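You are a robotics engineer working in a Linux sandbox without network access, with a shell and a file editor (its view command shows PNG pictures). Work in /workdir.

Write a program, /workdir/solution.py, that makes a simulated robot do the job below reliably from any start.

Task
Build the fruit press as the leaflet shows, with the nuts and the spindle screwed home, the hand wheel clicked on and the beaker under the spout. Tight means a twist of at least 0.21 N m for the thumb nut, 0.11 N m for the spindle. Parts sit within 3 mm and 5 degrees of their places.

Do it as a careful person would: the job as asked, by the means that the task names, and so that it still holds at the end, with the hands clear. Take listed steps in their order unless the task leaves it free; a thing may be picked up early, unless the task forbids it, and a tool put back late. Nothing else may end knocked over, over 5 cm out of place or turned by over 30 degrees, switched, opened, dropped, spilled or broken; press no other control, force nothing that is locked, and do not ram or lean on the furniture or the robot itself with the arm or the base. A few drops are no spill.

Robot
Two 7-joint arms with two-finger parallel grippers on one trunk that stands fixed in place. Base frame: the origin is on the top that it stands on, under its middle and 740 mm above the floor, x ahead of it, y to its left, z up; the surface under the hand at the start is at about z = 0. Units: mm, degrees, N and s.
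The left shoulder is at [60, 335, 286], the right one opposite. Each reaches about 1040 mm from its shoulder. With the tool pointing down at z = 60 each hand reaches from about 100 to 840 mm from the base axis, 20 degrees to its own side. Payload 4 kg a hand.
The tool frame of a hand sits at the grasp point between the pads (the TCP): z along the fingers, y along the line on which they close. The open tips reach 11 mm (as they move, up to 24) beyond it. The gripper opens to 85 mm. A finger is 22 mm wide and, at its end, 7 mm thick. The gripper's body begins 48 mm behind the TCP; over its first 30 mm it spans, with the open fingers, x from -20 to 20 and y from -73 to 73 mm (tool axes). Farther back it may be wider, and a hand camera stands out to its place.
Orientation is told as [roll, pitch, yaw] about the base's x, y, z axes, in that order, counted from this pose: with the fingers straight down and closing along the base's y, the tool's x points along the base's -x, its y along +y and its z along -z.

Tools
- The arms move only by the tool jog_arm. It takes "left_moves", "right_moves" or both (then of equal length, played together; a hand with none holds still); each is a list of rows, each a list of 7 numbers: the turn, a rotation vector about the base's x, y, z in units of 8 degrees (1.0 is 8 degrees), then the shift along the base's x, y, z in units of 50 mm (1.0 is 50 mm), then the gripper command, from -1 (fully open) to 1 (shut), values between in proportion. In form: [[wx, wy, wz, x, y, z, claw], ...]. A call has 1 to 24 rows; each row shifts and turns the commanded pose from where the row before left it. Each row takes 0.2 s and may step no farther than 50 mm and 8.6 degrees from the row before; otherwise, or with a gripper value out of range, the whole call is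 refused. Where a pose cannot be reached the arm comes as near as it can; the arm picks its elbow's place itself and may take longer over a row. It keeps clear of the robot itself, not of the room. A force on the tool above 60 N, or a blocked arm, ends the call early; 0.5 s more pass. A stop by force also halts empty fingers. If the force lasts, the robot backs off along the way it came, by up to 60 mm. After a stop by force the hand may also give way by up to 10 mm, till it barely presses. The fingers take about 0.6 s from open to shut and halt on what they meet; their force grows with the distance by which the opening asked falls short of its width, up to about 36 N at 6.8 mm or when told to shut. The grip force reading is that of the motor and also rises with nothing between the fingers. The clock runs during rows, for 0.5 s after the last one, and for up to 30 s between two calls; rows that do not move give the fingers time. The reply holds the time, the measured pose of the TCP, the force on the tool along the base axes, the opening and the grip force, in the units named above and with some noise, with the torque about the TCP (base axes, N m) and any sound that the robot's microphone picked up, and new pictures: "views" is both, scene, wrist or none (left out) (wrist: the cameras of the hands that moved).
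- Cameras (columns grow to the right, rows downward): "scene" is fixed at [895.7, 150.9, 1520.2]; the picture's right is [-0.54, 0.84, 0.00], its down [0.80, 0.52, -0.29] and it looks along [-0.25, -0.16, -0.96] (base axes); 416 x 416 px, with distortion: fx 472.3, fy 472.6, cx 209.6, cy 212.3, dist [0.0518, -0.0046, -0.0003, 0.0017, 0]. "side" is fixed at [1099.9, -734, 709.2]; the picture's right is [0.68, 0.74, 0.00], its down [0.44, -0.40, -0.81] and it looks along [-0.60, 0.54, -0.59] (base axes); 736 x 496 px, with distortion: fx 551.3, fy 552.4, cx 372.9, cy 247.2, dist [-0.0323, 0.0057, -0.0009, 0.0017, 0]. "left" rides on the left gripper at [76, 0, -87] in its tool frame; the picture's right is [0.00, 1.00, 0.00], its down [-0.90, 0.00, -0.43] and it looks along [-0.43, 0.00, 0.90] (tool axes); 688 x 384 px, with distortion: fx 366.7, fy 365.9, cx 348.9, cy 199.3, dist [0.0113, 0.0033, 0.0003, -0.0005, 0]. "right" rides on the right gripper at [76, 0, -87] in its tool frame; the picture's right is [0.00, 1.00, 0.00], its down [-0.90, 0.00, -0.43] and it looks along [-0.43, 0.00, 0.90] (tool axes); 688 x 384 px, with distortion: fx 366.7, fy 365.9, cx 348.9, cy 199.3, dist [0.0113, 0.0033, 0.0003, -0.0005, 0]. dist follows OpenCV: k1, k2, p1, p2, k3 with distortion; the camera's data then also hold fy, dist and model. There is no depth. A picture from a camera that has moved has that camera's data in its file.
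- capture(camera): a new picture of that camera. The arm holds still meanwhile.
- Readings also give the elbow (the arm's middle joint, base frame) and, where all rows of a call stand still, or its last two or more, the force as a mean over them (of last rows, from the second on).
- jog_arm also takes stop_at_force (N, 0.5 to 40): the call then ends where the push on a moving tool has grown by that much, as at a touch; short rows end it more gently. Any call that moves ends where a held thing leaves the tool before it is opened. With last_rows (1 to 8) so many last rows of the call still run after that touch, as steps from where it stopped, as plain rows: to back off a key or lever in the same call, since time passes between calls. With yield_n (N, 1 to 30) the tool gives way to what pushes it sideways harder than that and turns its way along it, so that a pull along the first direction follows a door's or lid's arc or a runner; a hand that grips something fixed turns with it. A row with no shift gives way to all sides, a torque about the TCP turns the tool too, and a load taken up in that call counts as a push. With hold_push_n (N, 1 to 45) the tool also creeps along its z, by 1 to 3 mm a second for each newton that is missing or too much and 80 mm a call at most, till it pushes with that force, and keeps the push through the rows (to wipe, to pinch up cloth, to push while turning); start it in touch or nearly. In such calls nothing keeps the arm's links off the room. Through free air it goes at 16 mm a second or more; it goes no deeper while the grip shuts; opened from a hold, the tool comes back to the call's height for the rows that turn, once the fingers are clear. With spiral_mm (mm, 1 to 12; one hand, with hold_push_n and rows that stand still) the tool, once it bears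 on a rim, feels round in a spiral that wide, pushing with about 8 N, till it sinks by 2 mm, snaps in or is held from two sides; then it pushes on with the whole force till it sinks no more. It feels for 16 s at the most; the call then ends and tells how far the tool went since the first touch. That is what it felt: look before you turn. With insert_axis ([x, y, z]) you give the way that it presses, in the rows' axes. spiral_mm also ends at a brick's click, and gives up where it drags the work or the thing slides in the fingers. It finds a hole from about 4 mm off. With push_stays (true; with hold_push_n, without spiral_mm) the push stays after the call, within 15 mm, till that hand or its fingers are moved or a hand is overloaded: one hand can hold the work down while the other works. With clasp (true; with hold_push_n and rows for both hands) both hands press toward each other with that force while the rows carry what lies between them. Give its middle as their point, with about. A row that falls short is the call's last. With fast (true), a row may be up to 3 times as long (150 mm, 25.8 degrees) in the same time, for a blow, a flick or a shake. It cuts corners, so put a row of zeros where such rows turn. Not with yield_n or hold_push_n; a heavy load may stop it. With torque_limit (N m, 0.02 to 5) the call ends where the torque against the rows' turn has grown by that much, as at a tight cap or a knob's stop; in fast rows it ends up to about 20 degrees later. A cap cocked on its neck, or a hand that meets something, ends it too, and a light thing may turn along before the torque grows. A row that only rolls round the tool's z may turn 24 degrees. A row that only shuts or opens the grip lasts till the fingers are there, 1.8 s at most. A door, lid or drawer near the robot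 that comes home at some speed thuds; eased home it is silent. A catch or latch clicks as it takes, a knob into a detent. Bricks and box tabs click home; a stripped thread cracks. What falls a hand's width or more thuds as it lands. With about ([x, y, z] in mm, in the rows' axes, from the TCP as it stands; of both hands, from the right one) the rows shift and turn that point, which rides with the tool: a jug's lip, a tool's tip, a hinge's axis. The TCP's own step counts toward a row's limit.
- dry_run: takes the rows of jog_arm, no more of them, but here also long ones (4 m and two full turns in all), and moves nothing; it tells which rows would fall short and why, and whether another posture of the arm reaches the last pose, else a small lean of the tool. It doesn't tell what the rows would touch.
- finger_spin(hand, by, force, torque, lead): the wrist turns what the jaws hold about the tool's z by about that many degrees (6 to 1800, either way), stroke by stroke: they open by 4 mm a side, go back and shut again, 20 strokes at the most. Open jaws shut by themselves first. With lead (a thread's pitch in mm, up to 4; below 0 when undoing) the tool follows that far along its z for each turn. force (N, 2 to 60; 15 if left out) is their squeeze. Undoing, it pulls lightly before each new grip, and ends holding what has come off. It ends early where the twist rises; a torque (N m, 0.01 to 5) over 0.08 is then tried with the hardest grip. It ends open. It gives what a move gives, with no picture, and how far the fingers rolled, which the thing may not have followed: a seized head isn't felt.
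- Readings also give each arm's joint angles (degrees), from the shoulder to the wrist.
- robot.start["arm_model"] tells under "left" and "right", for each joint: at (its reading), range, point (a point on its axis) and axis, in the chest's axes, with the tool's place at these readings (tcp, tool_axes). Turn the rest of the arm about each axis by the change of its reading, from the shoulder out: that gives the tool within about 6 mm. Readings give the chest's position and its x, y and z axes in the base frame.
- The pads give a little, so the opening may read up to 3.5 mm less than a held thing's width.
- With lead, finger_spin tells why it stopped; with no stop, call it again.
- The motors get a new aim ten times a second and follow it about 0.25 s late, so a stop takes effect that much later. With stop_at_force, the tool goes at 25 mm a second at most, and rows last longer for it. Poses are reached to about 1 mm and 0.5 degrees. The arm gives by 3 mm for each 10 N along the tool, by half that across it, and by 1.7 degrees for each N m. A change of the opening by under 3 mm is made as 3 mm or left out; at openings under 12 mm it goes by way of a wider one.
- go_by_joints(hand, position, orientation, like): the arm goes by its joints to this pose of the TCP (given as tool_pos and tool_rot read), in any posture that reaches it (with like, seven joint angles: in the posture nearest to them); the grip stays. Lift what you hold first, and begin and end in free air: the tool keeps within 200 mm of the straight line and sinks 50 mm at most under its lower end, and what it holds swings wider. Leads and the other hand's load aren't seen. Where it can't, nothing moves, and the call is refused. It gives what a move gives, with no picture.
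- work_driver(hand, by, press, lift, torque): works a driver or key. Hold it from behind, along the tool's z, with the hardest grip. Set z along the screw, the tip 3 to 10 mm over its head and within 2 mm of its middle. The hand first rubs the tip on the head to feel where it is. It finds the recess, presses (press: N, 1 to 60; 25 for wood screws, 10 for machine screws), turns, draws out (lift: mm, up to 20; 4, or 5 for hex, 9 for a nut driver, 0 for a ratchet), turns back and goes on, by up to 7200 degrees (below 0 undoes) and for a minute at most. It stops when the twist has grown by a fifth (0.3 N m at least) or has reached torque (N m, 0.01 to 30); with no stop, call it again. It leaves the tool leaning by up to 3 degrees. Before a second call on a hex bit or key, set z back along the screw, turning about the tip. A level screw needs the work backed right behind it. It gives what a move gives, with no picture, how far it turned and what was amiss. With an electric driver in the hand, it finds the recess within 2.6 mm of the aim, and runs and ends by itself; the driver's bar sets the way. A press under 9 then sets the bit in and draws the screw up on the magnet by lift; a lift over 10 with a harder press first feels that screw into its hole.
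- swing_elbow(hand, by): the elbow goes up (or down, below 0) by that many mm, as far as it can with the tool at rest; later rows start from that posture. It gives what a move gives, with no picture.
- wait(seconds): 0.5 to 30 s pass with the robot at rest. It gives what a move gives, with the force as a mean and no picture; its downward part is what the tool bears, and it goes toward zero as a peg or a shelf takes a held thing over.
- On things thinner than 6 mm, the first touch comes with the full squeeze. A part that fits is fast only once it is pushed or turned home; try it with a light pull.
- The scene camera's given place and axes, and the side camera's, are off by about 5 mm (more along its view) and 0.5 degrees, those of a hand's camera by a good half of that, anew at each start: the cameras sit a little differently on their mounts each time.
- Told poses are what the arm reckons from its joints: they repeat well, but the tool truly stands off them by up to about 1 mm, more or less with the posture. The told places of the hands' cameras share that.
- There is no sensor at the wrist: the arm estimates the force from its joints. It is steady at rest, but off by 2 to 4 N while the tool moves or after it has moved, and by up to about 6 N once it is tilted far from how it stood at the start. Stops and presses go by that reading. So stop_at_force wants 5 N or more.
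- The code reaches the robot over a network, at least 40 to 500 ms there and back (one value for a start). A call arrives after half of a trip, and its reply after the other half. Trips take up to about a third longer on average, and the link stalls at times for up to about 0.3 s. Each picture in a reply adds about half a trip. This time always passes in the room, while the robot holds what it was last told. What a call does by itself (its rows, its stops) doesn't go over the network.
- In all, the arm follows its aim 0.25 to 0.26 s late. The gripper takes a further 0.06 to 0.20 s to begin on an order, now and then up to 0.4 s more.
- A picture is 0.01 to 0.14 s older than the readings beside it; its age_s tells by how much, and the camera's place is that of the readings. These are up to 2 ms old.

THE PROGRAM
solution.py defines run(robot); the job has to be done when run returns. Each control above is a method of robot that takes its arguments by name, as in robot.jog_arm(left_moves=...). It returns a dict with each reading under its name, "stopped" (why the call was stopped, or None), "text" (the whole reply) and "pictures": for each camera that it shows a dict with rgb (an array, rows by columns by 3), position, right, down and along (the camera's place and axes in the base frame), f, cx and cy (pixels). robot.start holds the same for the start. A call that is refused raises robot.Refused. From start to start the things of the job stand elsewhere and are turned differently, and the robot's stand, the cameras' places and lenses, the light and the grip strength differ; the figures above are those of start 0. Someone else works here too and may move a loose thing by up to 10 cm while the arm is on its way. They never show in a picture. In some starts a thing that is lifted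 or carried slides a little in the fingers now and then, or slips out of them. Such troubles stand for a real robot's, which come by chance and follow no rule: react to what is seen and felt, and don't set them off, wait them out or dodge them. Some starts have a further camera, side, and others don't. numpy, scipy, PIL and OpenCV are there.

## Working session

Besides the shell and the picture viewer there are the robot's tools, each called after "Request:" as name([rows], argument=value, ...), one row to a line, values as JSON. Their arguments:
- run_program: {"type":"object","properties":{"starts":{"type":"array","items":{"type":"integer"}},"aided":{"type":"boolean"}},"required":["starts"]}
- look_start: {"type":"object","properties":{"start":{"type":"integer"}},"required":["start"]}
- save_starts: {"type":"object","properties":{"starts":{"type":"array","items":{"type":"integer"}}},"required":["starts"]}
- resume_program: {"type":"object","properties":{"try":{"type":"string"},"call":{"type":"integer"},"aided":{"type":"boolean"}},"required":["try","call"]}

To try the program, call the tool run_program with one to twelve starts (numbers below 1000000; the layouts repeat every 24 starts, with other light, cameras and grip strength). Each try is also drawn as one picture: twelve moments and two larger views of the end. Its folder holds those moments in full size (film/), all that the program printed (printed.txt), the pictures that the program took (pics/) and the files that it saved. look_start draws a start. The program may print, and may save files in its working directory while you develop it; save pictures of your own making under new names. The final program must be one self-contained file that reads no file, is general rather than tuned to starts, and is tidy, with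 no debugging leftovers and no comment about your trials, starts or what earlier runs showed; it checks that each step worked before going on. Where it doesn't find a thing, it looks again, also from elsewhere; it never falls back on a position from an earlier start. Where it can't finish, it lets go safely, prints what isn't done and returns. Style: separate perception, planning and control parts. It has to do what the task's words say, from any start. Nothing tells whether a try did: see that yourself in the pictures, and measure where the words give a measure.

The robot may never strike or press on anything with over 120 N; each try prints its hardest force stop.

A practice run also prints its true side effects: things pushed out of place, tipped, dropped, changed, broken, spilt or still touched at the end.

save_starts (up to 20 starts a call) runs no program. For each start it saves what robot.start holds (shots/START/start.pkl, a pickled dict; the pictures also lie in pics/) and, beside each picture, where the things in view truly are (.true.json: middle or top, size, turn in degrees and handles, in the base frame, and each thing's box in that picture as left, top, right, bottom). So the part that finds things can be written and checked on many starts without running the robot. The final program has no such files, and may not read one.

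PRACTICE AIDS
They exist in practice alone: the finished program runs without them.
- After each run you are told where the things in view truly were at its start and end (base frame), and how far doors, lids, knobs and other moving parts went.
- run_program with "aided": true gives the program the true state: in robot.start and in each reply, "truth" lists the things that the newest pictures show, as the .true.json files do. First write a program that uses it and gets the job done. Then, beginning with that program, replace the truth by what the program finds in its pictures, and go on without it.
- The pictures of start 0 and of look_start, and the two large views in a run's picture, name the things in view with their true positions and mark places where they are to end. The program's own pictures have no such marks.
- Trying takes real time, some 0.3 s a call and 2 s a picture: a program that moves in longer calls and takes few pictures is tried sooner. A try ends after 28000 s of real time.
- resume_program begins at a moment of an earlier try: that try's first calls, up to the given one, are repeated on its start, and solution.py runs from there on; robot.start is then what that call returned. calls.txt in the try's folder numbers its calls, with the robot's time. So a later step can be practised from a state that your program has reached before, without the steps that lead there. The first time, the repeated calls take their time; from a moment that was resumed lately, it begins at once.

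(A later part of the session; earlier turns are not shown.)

```bash
cd /workdir/dev; cat src/30_perception*
```

```text
# ======================================================================================
# Perception: things are found by their colours and then placed exactly by their edges.
# ======================================================================================

class View:
    """A picture, freed of distortion, and the pose of its camera (x right, y down, z along)."""

    def __init__(self, picture, mount=None, hand=None):
        self.lens = np.array([[picture["f"], 0, picture["cx"]],
                              [0, picture.get("fy", picture["f"]), picture["cy"]], [0, 0, 1.0]])
        rgb = np.asarray(picture["rgb"], np.float32)
        size = rgb.shape[1], rgb.shape[0]
        distortion = np.array(picture.get("dist", np.zeros(5)), float)
        maps = cv2.initUndistortRectifyMap(self.lens, distortion, None, self.lens, size, cv2.CV_32FC1)
        self.rgb = cv2.remap(rgb, *maps, cv2.INTER_CUBIC, borderMode=cv2.BORDER_REPLICATE).clip(0, 255)
        axes = np.array([picture["right"], picture["down"], picture["along"]], float).T
        self.told = shift(*picture["position"])
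        self.told[:3, :3] = Rotation.from_matrix(axes).as_matrix()
        self.pose = self.told if mount is None else self.told @ mount
        self.doubt = 2.0 if mount is None else 0.0      # about the camera's height
        self.hand = hand

    def project(self, points):
        local = moved(inverse(self.pose), points)
        return (local / np.maximum(local[:, 2:], 1.0) @ self.lens.T)[:, :2]

    def rays(self, pixels):
        local = np.c_[pixels, np.ones(len(pixels))] @ inverse(self.lens).T
        return unit(local) @ self.pose[:3, :3].T

    def shows(self, points, border=3):
        pixels = self.project(points)
        ahead = (points - self.pose[:3, 3]) @ self.pose[:3, 2] > 20
        limit = np.array(self.rgb.shape[1::-1]) - 1 - border
        return ahead & (pixels >= border).all(1) & (pixels <= limit).all(1)

    def cast(self, things, pixels):
        """For each pixel: the distance to the first surface, its normal and its material."""
        origin, directions = self.pose[:3, 3], self.rays(pixels)
        depth = origin[2] / np.maximum(-directions[:, 2], 1e-3)
        normal = np.tile([0.0, 0.0, 1.0], (len(pixels), 1))
        material = np.full(len(pixels), "table", object)
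        for thing in list(things) + ([self.hand] if self.hand else []):
            eye, local = moved(inverse(thing.pose), origin), directions @ thing.pose[:3, :3]
            for solid in thing.shape.solids:
                toward = solid.middle - eye
                near = np.flatnonzero(toward @ toward - (local @ toward) ** 2 < solid.radius ** 2)
                if len(near) and solid.material != "camera":
                    distance, facing = solid.cast(eye, local[near])
                    first = distance < depth[near]
                    hit = near[first]
                    depth[hit], material[hit] = distance[first], solid.material
                    normal[hit] = facing[first] @ thing.pose[:3, :3].T
        return depth, normal, material


class Camera:
    """What has been learnt of a camera: how it sits on its mount, and how it tints its pictures."""

    TABLE_TINT = np.array([-0.09, 0.0, 0.02])       # red, green and blue over green, as logarithms

    def __init__(self):
        self.mount = None
        self.casts = []

    def view(self, picture, hand=None):
        """A picture with its colours set right, by the look of the table in it and in those before."""
        view = View(picture, self.mount, hand)
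        table = np.mgrid[250:750:8, -600:700:8, 0:1].reshape(3, -1).T
        columns, rows = view.project(table[view.shows(table)]).round().astype(int).T
        colours = view.rgb[rows, columns]
        tints = np.log(colours[(colours.max(1) < 245) & (colours.sum(1) > 150)] + 6)
        if len(tints) > 600:
            bluest = tints[np.argsort(tints[:, 0] - tints[:, 2])[:len(tints) // 2]]
            self.casts.append(np.median(bluest - bluest[:, 1:2], axis=0) - self.TABLE_TINT)
        if self.casts:
            view.rgb *= np.exp(-np.median(self.casts, axis=0))
        return view


# How red, warm, rich in colour, dark and unlike the bluish table each material looks.
LOOKS = {"table": (0, 0, 0, 0, 0), "hand": (0, 0, 0, 0, 0), "steel": (0, 0, 0, 0, 0.6),
         "black": (0, 0, 0, 0.4, 0.6), "red": (1, 0, 0, 0, 0.6), "enamel": (1, 0, 0, 0, 0.6),
         "pale": (0, 1, 0, 0, 0.6), "paper": (0, 1, 0, 0, 0.6),
         "wood": (0, 1, 1, 0, 0.6), "brass": (0, 1, 1, 0, 0.6)}


def looks_of(materials):
    return np.array([LOOKS[material] for material in materials], float).reshape(-1, 5)


def traits(rgb):
    """The looks of some colours."""
    red, green, blue = np.moveaxis(rgb + 6, -1, 0)
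    rosy, sunny = (red - green) / (red + green), (green - blue) / (green + blue)
    redness = ramp(rosy - 0.45 * sunny, 0.06, 0.22)
    warmth, richness = ramp(rosy + sunny, -0.03, 0.12), ramp(sunny, 0.12, 0.45)
    return np.stack([redness, warmth * (1 - redness), richness * (1 - redness),
                     -np.log(red + green + blue), ramp(rosy, -0.09, 0.07)], -1)


def sample(image, pixels):
    pixels = pixels.astype(np.float32)
    return cv2.remap(image, pixels[..., 0], pixels[..., 1], cv2.INTER_LINEAR,
                     borderMode=cv2.BORDER_REPLICATE)


class Outline:
    """The edges of some things that a view should show, and the picture's edges across them."""

    STEP = 0.5

    def __init__(self, view, things, others, reach):
        self.view = view
        self._choose(things, list(things) + list(others))
        self.offsets = np.arange(-reach, reach + 0.1, self.STEP)
        self.peaks = self.fine = np.zeros((0, len(self.offsets)))
        if len(self.points):
            self._measure(reach)

    def _choose(self, things, scene):
        view = self.view
        points = np.vstack([moved(t.pose, t.shape.edges[0]) for t in things])
        spans = np.vstack([t.shape.edges[1] @ t.pose[:3, :3].T * t.shape.edges[2][:, None] for t in things])
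        inside = view.shows(points)
        points, spans = points[inside], spans[inside]
        pixels = view.project(points)
        run = view.project(points + spans) - pixels
        across = unit(run) @ [[0, 1], [-1, 0]]
        (depth_a, normal_a, side_a), (depth_b, normal_b, side_b) = (
            view.cast(scene, pixels + offset * across) for offset in (-0.03, 0.03))
        visible = np.abs(np.minimum(depth_a, depth_b) - norm(points - view.pose[:3, 3], axis=1)) < 1.5
        sharp = (np.abs(depth_a - depth_b) > 4) | ((normal_a * normal_b).sum(1) < 0.8)
        keep = np.flatnonzero(visible & ((side_a != side_b) | sharp & (side_a != "enamel")))
        for offset in (-3, 3):
            keep = keep[view.cast(scene, pixels[keep] + offset * across[keep])[2] != "hand"]
        self.points, self.pixels, self.across = points[keep], pixels[keep], across[keep]
        self.contrast = looks_of(side_b[keep]) - looks_of(side_a[keep])
        self.weights = np.minimum(norm(run[keep], axis=1) / 3, 1.5)
        self.weights *= np.where(self.contrast.any(1), 1.0, 0.5)
        self.contrast[self.contrast[:, 1] == 0, 2] = 0      # in the shade, pale wood looks rich too

    def _measure(self, reach):
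        offsets = np.arange(-reach - 2, reach + 2.1, self.STEP)
        line = self.pixels[:, None] + offsets[:, None] * self.across[:, None]
        along = (self.across @ [[0, 1], [-1, 0]])[:, None]
        colours = np.mean([sample(self.view.rgb, line + side * along) for side in (-1, 0, 1)], axis=0)
        slope = norm(colours[:, 5:-1] - colours[:, 1:-5], axis=2)
        before, here, after = slope[:, :-2], slope[:, 1:-1], slope[:, 2:]
        change = traits(colours[:, 8:]) - traits(colours[:, :-8])
        size = (self.contrast ** 2).sum(1)[:, None]
        agreement = np.einsum("nsk,nk->ns", change, self.contrast) / np.maximum(size, 1)
        agreement = np.where(size > 0, np.interp(agreement, [-0.1, 0.0, 0.3], [0.0, 0.25, 1.0]), 1.0)
        glare = ramp(np.maximum(colours[:, 8:, 1], colours[:, :-8, 1]), 235, 250)
        agreement = np.maximum(agreement, 0.8 * glare)
        self.peaks = np.where((here >= before) & (here > after), ramp(here, 7, 35) * agreement, 0.0)
        bend = np.minimum(before - 2 * here + after, -1e-6)
        self.fine = self.offsets + self.STEP * np.clip((before - after) / (2 * bend), -0.5, 0.5)

    def rates(self, frame):
        """Pixels across each edge for each mm and degree that the things move in a frame."""
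        camera = self.view.pose
        local = moved(inverse(camera), self.points)
        flat = self.across * np.diag(self.view.lens)[:2] / local[:, 2:]
        pull = np.c_[flat, -(flat * local[:, :2]).sum(1) / local[:, 2]] @ camera[:3, :3].T
        twist = np.radians(np.cross(self.points - frame[:3, 3], pull))
        return np.c_[pull @ frame[:3, :3], twist @ frame[:3, :3]]

    def backing(self, blur):
        """How well the picture backs each edge at each offset."""
        backing = self.peaks.copy()
        for lag in range(1, int(2.5 * blur / self.STEP) + 1):
            faded = self.peaks * np.exp(-0.5 * (lag * self.STEP / blur) ** 2)
            backing[:, lag:] = np.maximum(backing[:, lag:], faded[:, :-lag])
            backing[:, :-lag] = np.maximum(backing[:, :-lag], faded[:, lag:])
        backing[:, [0, -1]] = 0
        return backing

    def score(self, backing, shifts):
        """The backing of all edges together, under each column of shifts."""
        columns = np.clip((shifts - self.offsets[0]) / self.STEP + 0.5, 0, len(self.offsets) - 1)
        return self.weights @ np.take_along_axis(backing, columns.astype(int), axis=1)

    def matches(self, shifts, blur):
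        """Where the picture's edge lies across each edge, and how far that is to be trusted."""
        backing = self.peaks * np.exp(-0.5 * ((self.fine - shifts[:, None]) / blur) ** 2)
        best = np.arange(len(backing)), backing.argmax(1)
        return self.fine[best], backing[best] * self.weights


@dataclass
class Fit:
    motion: np.ndarray      # takes the expected poses to the found ones
    support: float          # the share of the expected edges that the pictures show
    extent: float           # how much edge was to be seen

    @property
    def weight(self):
        """How much more edge speaks for the fit than against it."""
        return (self.support - 0.4) * self.extent


def fit(views, things, others, frame, spread):
    """Moves things together, about a frame and within a spread of its six freedoms, onto their edges."""
    spread = np.array(spread, float)
    chance = np.random.default_rng(0)
    found = np.zeros(6)
    for scale in (1.0, 0.35, 0.0, 0.0):
        motion = frame @ nudge(found) @ inverse(frame)
        placed = carried(motion, things)
        sway = scale * (spread[:3].max() + np.radians(spread[3:].max()) * things[0].shape.radius)
        outlines = []
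        for view in views:
            pixels_per_mm = view.lens[0, 0] / norm(placed[0].middle - view.pose[:3, 3])
            outlines.append(Outline(view, placed, others, int(min(4 + 2.5 * sway * pixels_per_mm, 40))))
        extent = sum(outline.weights.sum() for outline in outlines)
        if extent < 3:
            return Fit(np.eye(4), 0.0, extent)
        rates = [outline.rates(motion @ frame) * spread for outline in outlines]
        prior = found / np.maximum(spread, 1e-9)
        step = np.zeros(6)
        for width, blur in [(1.0, 1.6), (0.4, 1.1), (0.15, 0.8)] if scale else []:
            backings = [outline.backing(blur) for outline in outlines]
            scans = [np.outer(np.linspace(-2.5, 2.5, 101), freedom) for freedom in np.eye(6)[spread > 0]]
            for batch in [chance.normal(size=(1200, 6)) * width * 1.2] + scans:
                trials = step + scale * np.vstack([np.zeros(6), batch])
                merit = sum(outline.score(backing, rate @ trials.T)
                            for outline, backing, rate in zip(outlines, backings, rates)) / extent
                step = trials[np.argmax(merit - 0.005 * ((prior + trials) ** 2).sum(1))]
        for blur in (1.2, 1.0, 0.8, 0.8):
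            normal, pull, backed = np.eye(6), -prior, 0.0
            for outline, rate in zip(outlines, rates):
                offsets, trust = outline.matches(rate @ step, blur)
                normal = normal + rate.T @ (rate * trust[:, None])
                pull = pull + rate.T @ (offsets * trust)
                backed += trust.sum()
            step = np.linalg.solve(normal, pull)
        found = found + step * spread
    return Fit(frame @ nudge(found) @ inverse(frame), backed / extent, extent)


def colour_of(material):
    """The trait that tells a material from the table, or None."""
    return next((trait for trait in (0, 1, 3) if LOOKS[material][trait]), None)


class Evidence:
    """What a view shows outside the known things: traits of colour, and edges by their direction."""

    DIRECTIONS = 8

    def __init__(self, view, known):
        self.view = view
        height, width = view.rgb.shape[:2]
        grid = np.stack(np.meshgrid(np.arange(2, width, 4), np.arange(2, height, 4)), -1)
        free = (view.cast(known, grid.reshape(-1, 2))[2] == "table").reshape(grid.shape[:2])
        free = cv2.resize(cv2.erode(free.astype(np.uint8), np.ones((2, 2))), (width, height))
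        smooth = cv2.GaussianBlur(view.rgb, (0, 0), 0.8)
        seen = traits(smooth)
        dark = seen[..., 3] - np.percentile(seen[..., 3], 30)
        seen[..., 3] = ramp(dark, 0.15, 0.9) * (1 - seen[..., [0, 2]].max(2))
        self.layers = [seen[..., trait] * free for trait in range(4)]
        right, down = (cv2.Sobel(smooth, -1, *order) / 8 for order in ((1, 0), (0, 1)))
        for angle in np.arange(self.DIRECTIONS) * np.pi / self.DIRECTIONS:
            x, y = unit(view.pose[:2, :2].T @ [np.cos(angle), np.sin(angle)]).astype(np.float32)
            slope = norm(x * right + y * down, axis=2) - norm(y * right - x * down, axis=2)
            self.layers.append(cv2.dilate(ramp(slope, 4, 20), np.ones((2, 2))) * free)

    def plan(self, layer, height, origin, cell, size):
        """A layer as a map of the level plane at some height."""
        plane = np.array([[cell, 0, origin[0]], [0, cell, origin[1]], [0, 0, height], [0, 0, 1]])
        camera = self.view.lens @ inverse(self.view.pose)[:3]
        return cv2.warpPerspective(self.layers[layer].astype(np.float32), camera @ plane, size,
                                   flags=cv2.INTER_LINEAR | cv2.WARP_INVERSE_MAP)


def colour_probes(things, chance):
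    """The trait of the things' main colour, points on them that have it, and points beside them."""
    trait = colour_of(things[0].shape.material)
    skin = np.vstack([thing.skin for thing in things])
    cover = [moved(thing.pose, solid.skin(4.0)) for thing in things for solid in thing.shape.solids
             if colour_of(solid.material) != trait]
    if cover and trait is not None:
< truncated lines 284-497 >
...tations = (Rotation.random(tries, chance) if free else
                     spins(chance.uniform(0, 2 * np.pi, (tries, 1))) * Rotation.from_matrix(rest[:3, :3]))
        places = (chance.choice(self.cells, tries, p=weights / weights.sum())
                  - rotations.apply(chance.choice(skin, tries)))
        if not free:
            places[:, 2] = moved(rest, shape.middle)[2]
        points = turned(rotations, skin[:30]) + places[:, None]
        best = scattered(self.likeness[self.index(points)].mean(1) - self.unrest(points), places, kept // 4)[:kept]
        rotations, places = rotations[best], places[best]
        merits, levers = merit(rotations, places), (shape.size.sum() - shape.size) / 2.5
        for stride in np.geomspace(6, 0.7, rounds):
            twists, shifts = chance.normal(size=(2, *places.shape)) * stride
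            if free:
                trial = rotations * Rotation.from_rotvec(twists / levers), places + shifts / 2
            else:
                trial = spins(twists / shape.radius) * rotations, places + shifts * [0.5, 0.5, 0]
            gained = merit(*trial)
            better = gained > merits
            merits[better], places[better] = gained[better], trial[1][better]
            rotations = Rotation.from_quat(np.where(better[:, None], trial[0].as_quat(), rotations.as_quat()))
        poses = []
        for index in scattered(merits, places, kept // 8):
            pose = shift(*places[index]) @ turn(*rotations[index].as_rotvec(degrees=True)) @ shift(*-shape.middle)
            if len(poses) < count and all(shape.unlike(pose, other) > 3.5 for _, other in poses):
                poses.append((merits[index], pose))
        return poses


def free_fit(views, part, known, reach):
    """Fits a part in all its freedoms, within a few times `reach` of where it is thought to be."""
    sways = np.minimum(np.degrees(2.5 * reach / (part.shape.size.sum() - part.shape.size)), 3 * reach)
    sways[2] *= bool(KINDS[part.name].period)
    return fit(views, [part], known, part.pose @ shift(*part.shape.middle), (reach, reach, reach, *sways))


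def hunt(views, part, colours, known, place, guesses):
    """The likeliest pose of a part that may lie anyhow round a place, with a merit that is positive if it is there."""
    shape, palette = part.shape, palette_of(colours)
    volume = Volume([Clues(view, palette, known) for view in views], known, place)
    chance_support, need = (0.25, 12) if shape.material == "steel" else (0.36, min(0.6 * shape.radius, 35))

    def fitted(pose, reach):
        found = free_fit(views, part.at(pose), known, reach)
        pose = found.motion @ pose
        skin = moved(pose, shape.skin)
        taken = any(np.mean(other.distance(skin) < 2) > 0.4 for other in known if other.shape is shape)
        return (found.support * (not taken) - volume.unrest(skin) - chance_support) * found.extent - need, pose

    poses = volume.poses(shape, 10)
    for tilt in KINDS[part.name].tilts:
        poses += volume.poses(shape, 3, shape.lying(tilt))
    top = max(merit for merit, _ in poses)
    starts = [pose for merit, pose in poses if merit >= min(0.3 * top, top)] + guesses
    _, pose = max((fitted(pose, 3) for pose in starts), key=lambda pair: pair[0])
    middle = shift(*moved(pose, shape.middle))
    starts = [shape.flipped(pose, axis) for axis in range(3)]
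    angles = range(0, 360, 45) if shape.radius < 40 else [0]
    starts += [middle @ turn(z=angle) @ inverse(middle) @ pose for angle in angles]
    return max((fitted(pose, 2) for pose in starts), key=lambda pair: pair[0])


def calibrate(views, thing, others):
    """How a hand's camera really sits on its mount, and the pose of the thing that the views show."""
    mount, pose = np.eye(4), thing.pose
    for spread in ((6, 6, 4, 0.4, 0.4, 2), (1, 1, 1, 0.3, 0.3, 0.5)):
        placed = thing.at(pose)
        frame = centre_frame(placed)
        sightings = []
        for view in views:
            view.pose = view.told @ mount
            found = fit([view], [placed], others, frame, spread)
            if found.support > 0.4:
                sightings.append((view.told, inverse(view.pose) @ found.motion @ frame))
        if len(sightings) < 3:
            return None

        def placing(values):
            return frame @ nudge([values[6], values[7], 0, 0, 0, values[8]])

        def misfit(values):
            errors = [values[:6] / [3, 3, 3, 0.3, 0.3, 0.3], values[6:] / 20]
            for told, seen in sightings:
                offset, rotation = step_between(placing(values), told @ nudge(values[:6]) @ seen)
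                errors += [offset / [0.35, 0.35, 0.7], rotation / [0.25, 0.25, 0.15]]
            return np.concatenate(errors)

        values = least_squares(misfit, np.zeros(9), loss="soft_l1", f_scale=2.0).x
        mount, pose = nudge(values[:6]), placing(values) @ inverse(frame) @ pose
    for view in views:
        view.pose = view.told @ mount
    return mount, pose


class Scene:
    """What is known of the things on the table."""

    ON_TABLE = "base", "rack", "beam", "black hoop", "brass hoop", "plunger", "block", "beaker", "wheel", "nut", "nut"

    def __init__(self):
        self.things = [Thing(name, KINDS[name].shape, np.eye(4), lost=True) for name in self.ON_TABLE]
        self.things += [Thing(seat.name, KINDS[seat.name].shape, seat.pose, self.named(host), seat.hover)
                        for host, seats in HOLDERS.items() for seat in seats]
        self.base = self.named("base")
        self.fixtures = []
        self.colours = defaultdict(list)    # in which each kind of part has lately been seen
        self.ground = []                    # points at which things have stood, and so of the table

    def named(self, name):
        return next(thing for thing in self.things if thing.name == name)

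    def lost_standing(self):
        """The lost things that can stand on the table by themselves."""
        return [thing for thing in self.things if thing.lost and thing.name in self.ON_TABLE]

    def known(self, *without):
        return [thing for thing in self.things + self.fixtures
                if not thing.lost and not (thing.host and thing.host.lost) and thing not in without]

    def group(self, thing):
        """A thing and all that stands in it."""
        return [thing] + [rider for rider in self.things if rider.host is thing]

    def parts(self, *without):
        return [thing for thing in self.known(*self.fixtures, *without) if KINDS[thing.name].grasps]

    def open_steps(self):
        done = [thing.built for thing in self.things]
        return [seat for seat in STEPS if seat not in done]

    def holder_seats(self, part):
        return [(self.named(name), seat) for name, seats in HOLDERS.items() for seat in seats if seat.name == part.name]

    def touches_press(self, part):
        return any(thing.distance(part.skin).min() < 6 for thing in self.group(self.base) if thing is not part)

    def missing(self):
        """A lost thing that has not been looked for yet, or one without which the next step cannot be done."""
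        name = self.open_steps()[0].name
        spares = [thing for thing in self.things if thing.name == name and not thing.built]
        needed = [self.base] + ([] if set(spares) & set(self.known()) else [part.host or part for part in spares])
        return next((thing for thing in self.things if thing.lost and not thing.sought),
                    next((thing for thing in needed if thing.lost), None))

    def lose(self, thing):
        thing.host, thing.lift, thing.built, thing.lost, thing.sought = None, 30.0, None, True, False

    def shove(self, thing, motion):
        for member in self.group(thing):
            member.pose = motion @ member.pose

    def period(self, thing):
        return 360 if thing.fallen else KINDS[thing.name].period

    def note_colours(self, view, things):
        for part in {thing.name: thing for thing in things if KINDS[thing.name].grasps}.values():
            colours = colours_of(view, part, self.known(part))
            if len(colours) > 10:
                self.colours[part.name] = self.colours[part.name][-7:] + [colours]

    def track(self, view, thing, sway):
        """Places a thing on the table anew if the view shows it about where it was. Returns whether it does."""
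        group = self.group(thing)
        slender = int(thing.shape.size[1] / thing.shape.size[0] / 3) * (not thing.fallen)
        starts = [thing.pose @ shift(y=35 * step) @ inverse(thing.pose) for step in range(-slender, slender + 1)]
        fits = [slide_fit(view, carried(start, group), self.known(*group), sway, self.period(thing))
                for start in starts]
        found, start = max(zip(fits, starts), key=lambda pair: pair[0].weight)
        need = {"steel": 0.25, "enamel": 0.33}.get(thing.shape.material, 0.42)      # shiny things show less edge
        if found.support < need or found.extent < 15:
            return False
        self.shove(thing, found.motion @ start)
        self.note_colours(view, [thing])
        return True

    def refine(self, view, part, frame, spread, need, swings=(0,)):
        """Places one part anew, which may have swung about a frame's y. Returns whether the view shows it."""
        starts = [frame @ turn(y=swing) @ inverse(frame) @ part.pose for swing in swings]
        fits = [fit([view], [part.at(start)], self.known(part), frame, spread) for start in starts]
        best = np.argmax([(found.support - (0.3 if swing else 0.2)) * found.extent
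                          for found, swing in zip(fits, swings)])
        if fits[best].support < need:
            return False
        part.pose = fits[best].motion @ starts[best]
        self.note_colours(view, [part])
        return True

    def face(self, views, thing):
        """Gives a thing that looks much the same from both ends a half turn, if the views speak for it."""
        group = self.group(thing)
        half_turn = thing.pose @ turn(z=180) @ inverse(thing.pose)
        both = [[slide_fit(view, carried(start, group), self.known(*group), 4, 360) for view in views]
                for start in (np.eye(4), half_turn)]
        ahead, behind = (sum(found.weight for found in fits) for fits in both)
        if behind > ahead:
            self.shove(thing, max(both[1], key=lambda found: found.weight).motion @ half_turn)

    def find(self, views, thing):
        """Looks all over the table for a lost thing that stands on it."""
        x, y = self.base.middle[:2]
        area = (150, 900, -700, 700) if self.base.lost else (x - 540, x + 540, y - 540, y + 540)
        upright = inverse(thing.pose)
        merit, motion = search(views, carried(upright, self.group(thing)), self.known(), area, KINDS[thing.name].period)
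        debug("find", thing.name, round(merit, 2), None if motion is None else motion[:2, 3].round())
        if merit > 0.5:
            self.shove(thing, motion @ upright)
            thing.lost = False
            if self.period(thing) == 360:
                self.face(views, thing)
            self.ground += list(thing.corners[:, :2])
            for view in views * (thing is not self.base):
                self.note_colours(view, self.group(thing))

    def find_leaflet(self, views):
        """Looks for the leaflet, which stands somewhere behind the press."""
        x, y, _ = moved(self.base.pose, [-190, -200, 0])
        leaflet = Thing("leaflet", LEAFLET, turn(z=heading(self.base.pose) - 35))
        merit, motion = search(views, [leaflet], [self.base], (x - 350, x + 350, y - 350, y + 350), 70)
        debug("find leaflet", round(merit, 2), None if motion is None else (inverse(self.base.pose) @ motion)[:2, 3].round())
        if merit > 0.45:
            self.fixtures = carried(motion, [leaflet])

    def track_leaflet(self, views):
        for leaflet in self.fixtures:
            found = fit(views, [leaflet], self.known(leaflet), centre_frame(leaflet), (8, 8, 0, 0, 0, 1))
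            if found.support > 0.45 and found.extent > 100:
                leaflet.pose = found.motion @ leaflet.pose

    def hunt(self, views, part, place):
        """Looks round a place for a lost thing; a part that has been seen before may lie anyhow."""
        if not self.colours[part.name]:
            self.find(views, part)
            return
        steps = [seat for seat in self.open_steps() if seat.name == part.name == self.open_steps()[0].name]
        seats = [(self.base, seat) for seat in steps] + self.holder_seats(part)
        guesses = [part.pose] + [host.pose @ seat.pose for host, seat in seats]
        guesses = [pose for pose in guesses if norm(pose[:2, 3] - place[:2]) < 120]
        merit, pose = hunt(views, part, np.vstack(self.colours[part.name]), self.known(), place, guesses)
        debug("hunt", part.name, round(merit), part.at(pose).middle.round(), round(part.at(pose).tilt))
        if merit < 0:
            return
        kind = KINDS[part.name]
        part.pose, part.lost = part.shape.flipped(pose, 0) if kind.reversible and pose[2, 2] < 0 else pose, False
        if 0 in kind.tilts and abs(part.pose[2, 3]) < 3.5 and np.radians(part.tilt) * part.shape.radius < 3:
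            part.pose = centre_frame(part) @ shift(z=-part.middle[2])
        for seat in steps:
            home = self.base.pose @ seat.pose
            home = shift(z=np.clip(part.pose[2, 3] - home[2, 3], 0, seat.thread)) @ home
            if part.shape.unlike(part.pose, home) < 2.5:
                part.pose, part.host, part.lift = home, self.base, seat.hover
                part.built = None if seat.thread or seat.clicks else seat

    def check(self, views, *but):
        """Takes all things for lost that the views should show where they were, and do not. Returns them."""
        gone = []
        for thing in self.known(*self.fixtures, *but):
            group = self.group(thing)
            showing = [view for view in views if Outline(view, group, self.known(*group), 1).weights.sum() > 15
                       and view.shows(thing.corners).all()]
            showing.sort(key=lambda view: norm(view.pose[:3, 3] - thing.middle))
            if showing and not thing.host and not any(self.track(view, thing, 4) for view in showing):
                self.lose(thing)
                gone.append(thing)
        return gone

    def check_staves(self, views, *but):
        """Takes the staves for lost that no longer stand in their slots, unless a hoop holds them. Returns them."""
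        gone = []
        for stave in self.known(*but):
            if stave.name == "stave" and stave.host and not self.named("black hoop").built:
                found = free_fit(views, stave, self.known(stave), 1)
                displaced = STAVE.unlike(found.motion @ stave.pose, stave.pose) > 5
                if found.extent > 80 and (found.support < 0.42 or displaced):
                    self.lose(stave)
                    gone.append(stave)
        return gone
```

```bash
cd /workdir/dev; sed -n 275,500p src/30_perception.py
```

```text
def colour_probes(things, chance):
    """The trait of the things' main colour, points on them that have it, and points beside them."""
    trait = colour_of(things[0].shape.material)
    skin = np.vstack([thing.skin for thing in things])
    cover = [moved(thing.pose, solid.skin(4.0)) for thing in things for solid in thing.shape.solids
             if colour_of(solid.material) != trait]
    if cover and trait is not None:
        cover = np.vstack(cover)
        gap, nearest = cKDTree(cover[:, :2]).query(skin[:, :2])
        skin = skin[(gap > 3) | (cover[nearest, 2] < skin[:, 2] - 5)]
    angles = chance.uniform(0, 2 * np.pi, len(skin))
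    beside = skin + 9 * np.c_[np.cos(angles), np.sin(angles), np.zeros(len(skin))]
    beside = beside[cKDTree(skin[:, :2]).query(beside[:, :2])[0] > 5]
    return trait, chance.choice(skin, 80), chance.choice(beside, 40)


def edge_probes(things, chance):
    """Points on the edges that the things show from above, and the bearings across them."""
    above = View({"rgb": np.zeros((400, 400, 3)), "position": [*things[0].middle[:2], 3000], "f": 3000,
                  "cx": 200, "cy": 200, "right": [1, 0, 0], "down": [0, -1, 0], "along": [0, 0, -1]})
    outline = Outline(above, things, [], 1)
    chosen = chance.choice(len(outline.points), 100, p=outline.weights / outline.weights.sum())
    return outline.points[chosen], -bearing(outline.across[chosen].T)


def sweep(evidence, things, area, period, count):
    """The likeliest motions that shift and turn some things together within an area (x0, x1, y0, y1)."""
    cell = 2.5
    chance = np.random.default_rng(0)
    middle = things[0].middle[:2]
    trait, inside, beside = colour_probes(things, chance)
    edges, bearings = edge_probes(things, chance)
    points = np.vstack([inside, beside, edges]) - [*middle, 0]
    share = 0.0 if trait is None else 0.4
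    weights = np.r_[np.full(len(inside), share / len(inside)), np.full(len(beside), -0.8 * share / len(beside)),
                    np.full(len(edges), (1 - share) / len(edges))].astype(np.float32)
    heights = np.round(points[:, 2] / 3) * 3
    radius = norm(points[:, :2], axis=1).max()
    pad = int(radius / cell) + 2
    columns, rows = int((area[1] - area[0]) / cell), int((area[3] - area[2]) / cell)

    @lru_cache(maxsize=None)
    def plan(layer, height):
        origin = area[0] - pad * cell, area[2] - pad * cell
        return evidence.plan(layer, height, origin, cell, (columns + 2 * pad, rows + 2 * pad))

    best, best_angle = np.zeros((rows, columns), np.float32), np.zeros((rows, columns))
    for angle in np.arange(0, period, np.degrees(6 / radius)) if period else [0]:
        total = np.zeros_like(best)
        corners = np.round(spun(points[:, :2], angle) / cell).astype(int) + pad
        directions = np.round((bearings + angle) / 180 * evidence.DIRECTIONS) % evidence.DIRECTIONS
        layers = np.r_[np.full(len(inside) + len(beside), trait or 0), 4 + directions].astype(int)
        for (column, row), layer, height, weight in zip(corners, layers, heights, weights):
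            total += weight * plan(layer, height)[row:row + rows, column:column + columns]
        best_angle[total > best] = angle
        best = np.maximum(best, total)
    places = []
    while len(places) < count and best.max() > 0.15:
        row, column = np.unravel_index(best.argmax(), best.shape)
        place = shift(area[0] + column * cell, area[2] + row * cell) @ turn(z=best_angle[row, column])
        places.append((float(best[row, column]), place @ shift(*-middle)))
        cv2.circle(best, (int(column), int(row)), int(max(15, radius / 4) / cell), 0, -1)
    return places


def centre_frame(thing):
    return shift(*thing.middle) @ turn(z=heading(thing.pose))


def slide_fit(view, things, others, sway, period):
    """Fits things that stand on the table, within a few times `sway` of where they are thought to be."""
    spin = min(np.degrees(2 * sway / things[0].shape.radius), 9) if period else 0
    found = fit([view], things, others, centre_frame(things[0]), (sway, sway, view.doubt, 0, 0, spin))
    found.motion[2, 3] = 0
    return found


def search(views, things, known, area, period):
    """The best match of things that stand together somewhere in an area: its merit and the motion there."""
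    best = 0.0, None
    for view in views:
        for score, motion in sweep(Evidence(view, known), things, area, period, 3):
            if score < best[0] - 0.3:
                break
            found = slide_fit(view, carried(motion, things), known, 4, period)
            merit = (score + found.support) / 2
            if merit > best[0]:
                best = merit, found.motion @ motion
    return best


TINTS = 48, 48, 24


def tint_of(colours):
    """The cell of each colour in a table of hues and brightnesses."""
    red, green, blue = np.moveaxis(colours + 8, -1, 0)
    shares = (ramp((red - green) / (red + green), -0.2, 0.6), ramp((green - blue) / (green + blue), -0.25, 0.8),
              ramp(np.log(red + green + blue), 3.5, 6.7))
    return np.ravel_multi_index([(share * (size - 1)).round().astype(int) for share, size in zip(shares, TINTS)], TINTS)


def colours_of(view, thing, others):
    """The colours in which a view shows a thing."""
    points = thing.skin[view.shows(thing.skin)]
    pixels = view.project(points)
    depth, normal, _ = view.cast([thing] + others, pixels)
    seen = (np.abs(depth - norm(points - view.pose[:3, 3], axis=1)) < 1) & ((normal * view.rays(pixels)).sum(1) < -0.3)
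    return view.rgb[pixels[seen, 1].round().astype(int), pixels[seen, 0].round().astype(int)]


def palette_of(colours):
    """How common each tint is on a thing of some colours, in any shade and gloss."""
    chance = np.random.default_rng(0)
    colours = chance.choice(colours, 30000)
    shade, gloss = np.exp(chance.normal(-0.15, 0.35, (len(colours), 1))), chance.exponential(11, (len(colours), 1))
    counts = np.bincount(tint_of(np.minimum(colours * shade + gloss, 255)), minlength=np.prod(TINTS))
    return gaussian_filter(counts.reshape(TINTS) / len(colours), (0.8, 0.8, 1.3), mode="nearest").ravel() + 2e-6


class Clues:
    """How much each pixel of a view, at half its size, looks like a stray part and unlike what should be there."""

    def __init__(self, view, palette, known):
        self.view = view
        self.colours = cv2.GaussianBlur(view.rgb, (0, 0), 0.7)[::2, ::2]
        size = self.colours.shape[:2]
        depth, _, material = view.cast(known, 2 * np.indices(size).reshape(2, -1).T[:, ::-1])
        self.depth, material = depth.reshape(size), material.reshape(size)
        self.table = self._table_top(material == "table")
        material[(material == "table") & ~self.table] = "floor"
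        tints, self.odds = tint_of(self.colours), np.zeros(size)
        for name in set(material.ravel()):
            here = material == name
            self.odds[here] = np.log(palette[tints[here]] / palette_of(self.colours[here])[tints[here]])
        self.odds = np.clip(self.odds / 1.5, -1.2, 1)

    def _table_top(self, free):
        """The table is the one large, light and convex thing."""
        light = self.colours[..., 2]
        top = cv2.erode((free & (light > 0.55 * np.percentile(light[free], 85))).astype(np.uint8), np.ones((5, 5)))
        _, labels, stats, _ = cv2.connectedComponentsWithStats(top)
        large = (top > 0) & (stats[labels, cv2.CC_STAT_AREA] > 0.1 * top.sum())
        outline = np.argwhere(large | ~free & (self.depth > 200))[:, ::-1]
        return cv2.dilate(cv2.fillConvexPoly(0 * top, cv2.convexHull(outline), 1), np.ones((5, 5))) > 0

    def at(self, points, layer):
        """A layer's values where the view shows some points, and whether it does show them."""
        local = moved(inverse(self.view.pose), points)
        pixels = (local / np.maximum(local[..., 2:], 1.0) @ self.view.lens[1::-1].T / 2 + 0.5).astype(int)
        index = np.ravel_multi_index(np.moveaxis(pixels, -1, 0), layer.shape, mode="clip")
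        shown = ((pixels > 0) & (pixels < layer.shape)).all(-1)
        shown &= norm(local, axis=-1) < self.depth.ravel()[index] + 4
        return layer.ravel()[index] * shown, shown


def scattered(merits, places, crowd):
    """The indices of some places, best first, with at most a crowd of them from any one patch of the table."""
    patches, order = Counter(), []
    for index in np.argsort(-merits)[:20000]:
        patch = tuple(places[index, :2] // 70)
        patches[patch] += 1
        if patches[patch] <= crowd:
            order.append(index)
    return order


class Volume:
    """The space round a place in which a stray part is sought."""

    CELL, SIZE = 4.0, (150, 150, 72)

    def __init__(self, clues, known, place):
        self.clues = clues
        self.origin = np.r_[place[:2] - self.CELL * np.array(self.SIZE[:2]) / 2, -8]
        self.cells = self.origin + self.CELL * np.indices(self.SIZE).reshape(3, -1).T
        feet = self.cells[::self.SIZE[2]] * [1, 1, 0]
        votes = sum(2 * on_top.astype(int) - shown for on_top, shown in (clue.at(feet, clue.table) for clue in clues))
        self.room = self.cells[:, 2] + 100 * np.repeat(votes < 0, self.SIZE[2])
        for thing in known:
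            corners = thing.corners
            near = ((self.cells > corners.min(0) - 12) & (self.cells < corners.max(0) + 12)).all(1)
            self.room[near] = np.minimum(self.room[near], thing.distance(self.cells[near]))
        self.likeness = np.mean([clue.at(self.cells, clue.odds)[0] for clue in clues], axis=0)

    def index(self, points):
        cells = ((points - self.origin) / self.CELL).round().astype(int)
        return np.ravel_multi_index(np.moveaxis(cells, -1, 0), self.SIZE, mode="clip")

    def unrest(self, points):
        """How badly each set of points sinks into what is known, or floats above it."""
        room = self.room[self.index(points)]
        return 0.3 * np.maximum(-room - 1.5, 0).mean(-1) + 0.02 * np.maximum(room.min(-1) - 3, 0)

    def merit(self, points, normals):
        """How well each set of surface points covers the pixels that look like the part."""
        merit = -self.unrest(points)
        for clue in self.clues:
            facing = np.einsum("nki,ni->nk", normals, unit(clue.view.pose[:3, 3] - points[:, 0]))
            merit += 4 * (np.maximum(facing, 0) * clue.at(points, clue.odds)[0]).mean(1) / len(self.clues)
        return merit

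    def poses(self, shape, count, rest=None):
        """The likeliest poses of a shape, lying anyhow or in one way on the table, each with its merit."""
        chance = np.random.default_rng(0)
        skin = chance.choice(shape.skin, 150)
        normals, skin = shape.normals(skin), skin - shape.middle
        free = rest is None
        tries, kept, rounds = (100000, 300, 250) if free else (10000, 40, 80)

        def turned(rotations, vectors):
            return vectors @ rotations.as_matrix().transpose(0, 2, 1)

        def merit(rotations, places):
            return self.merit(turned(rotations, skin) + places[:, None], turned(rotations, normals))

        def spins(angles):
            return Rotation.from_rotvec(angles * [0, 0, 1])

        weights = np.maximum(self.likeness - 0.1, 1e-3) ** 2 * (self.room > 0) * (self.room < 40)
        rotations = (Rotation.random(tries, chance) if free else
                     spins(chance.uniform(0, 2 * np.pi, (tries, 1))) * Rotation.from_matrix(rest[:3, :3]))
        places = (chance.choice(self.cells, tries, p=weights / weights.sum())
                  - rotations.apply(chance.choice(skin, tries)))
```

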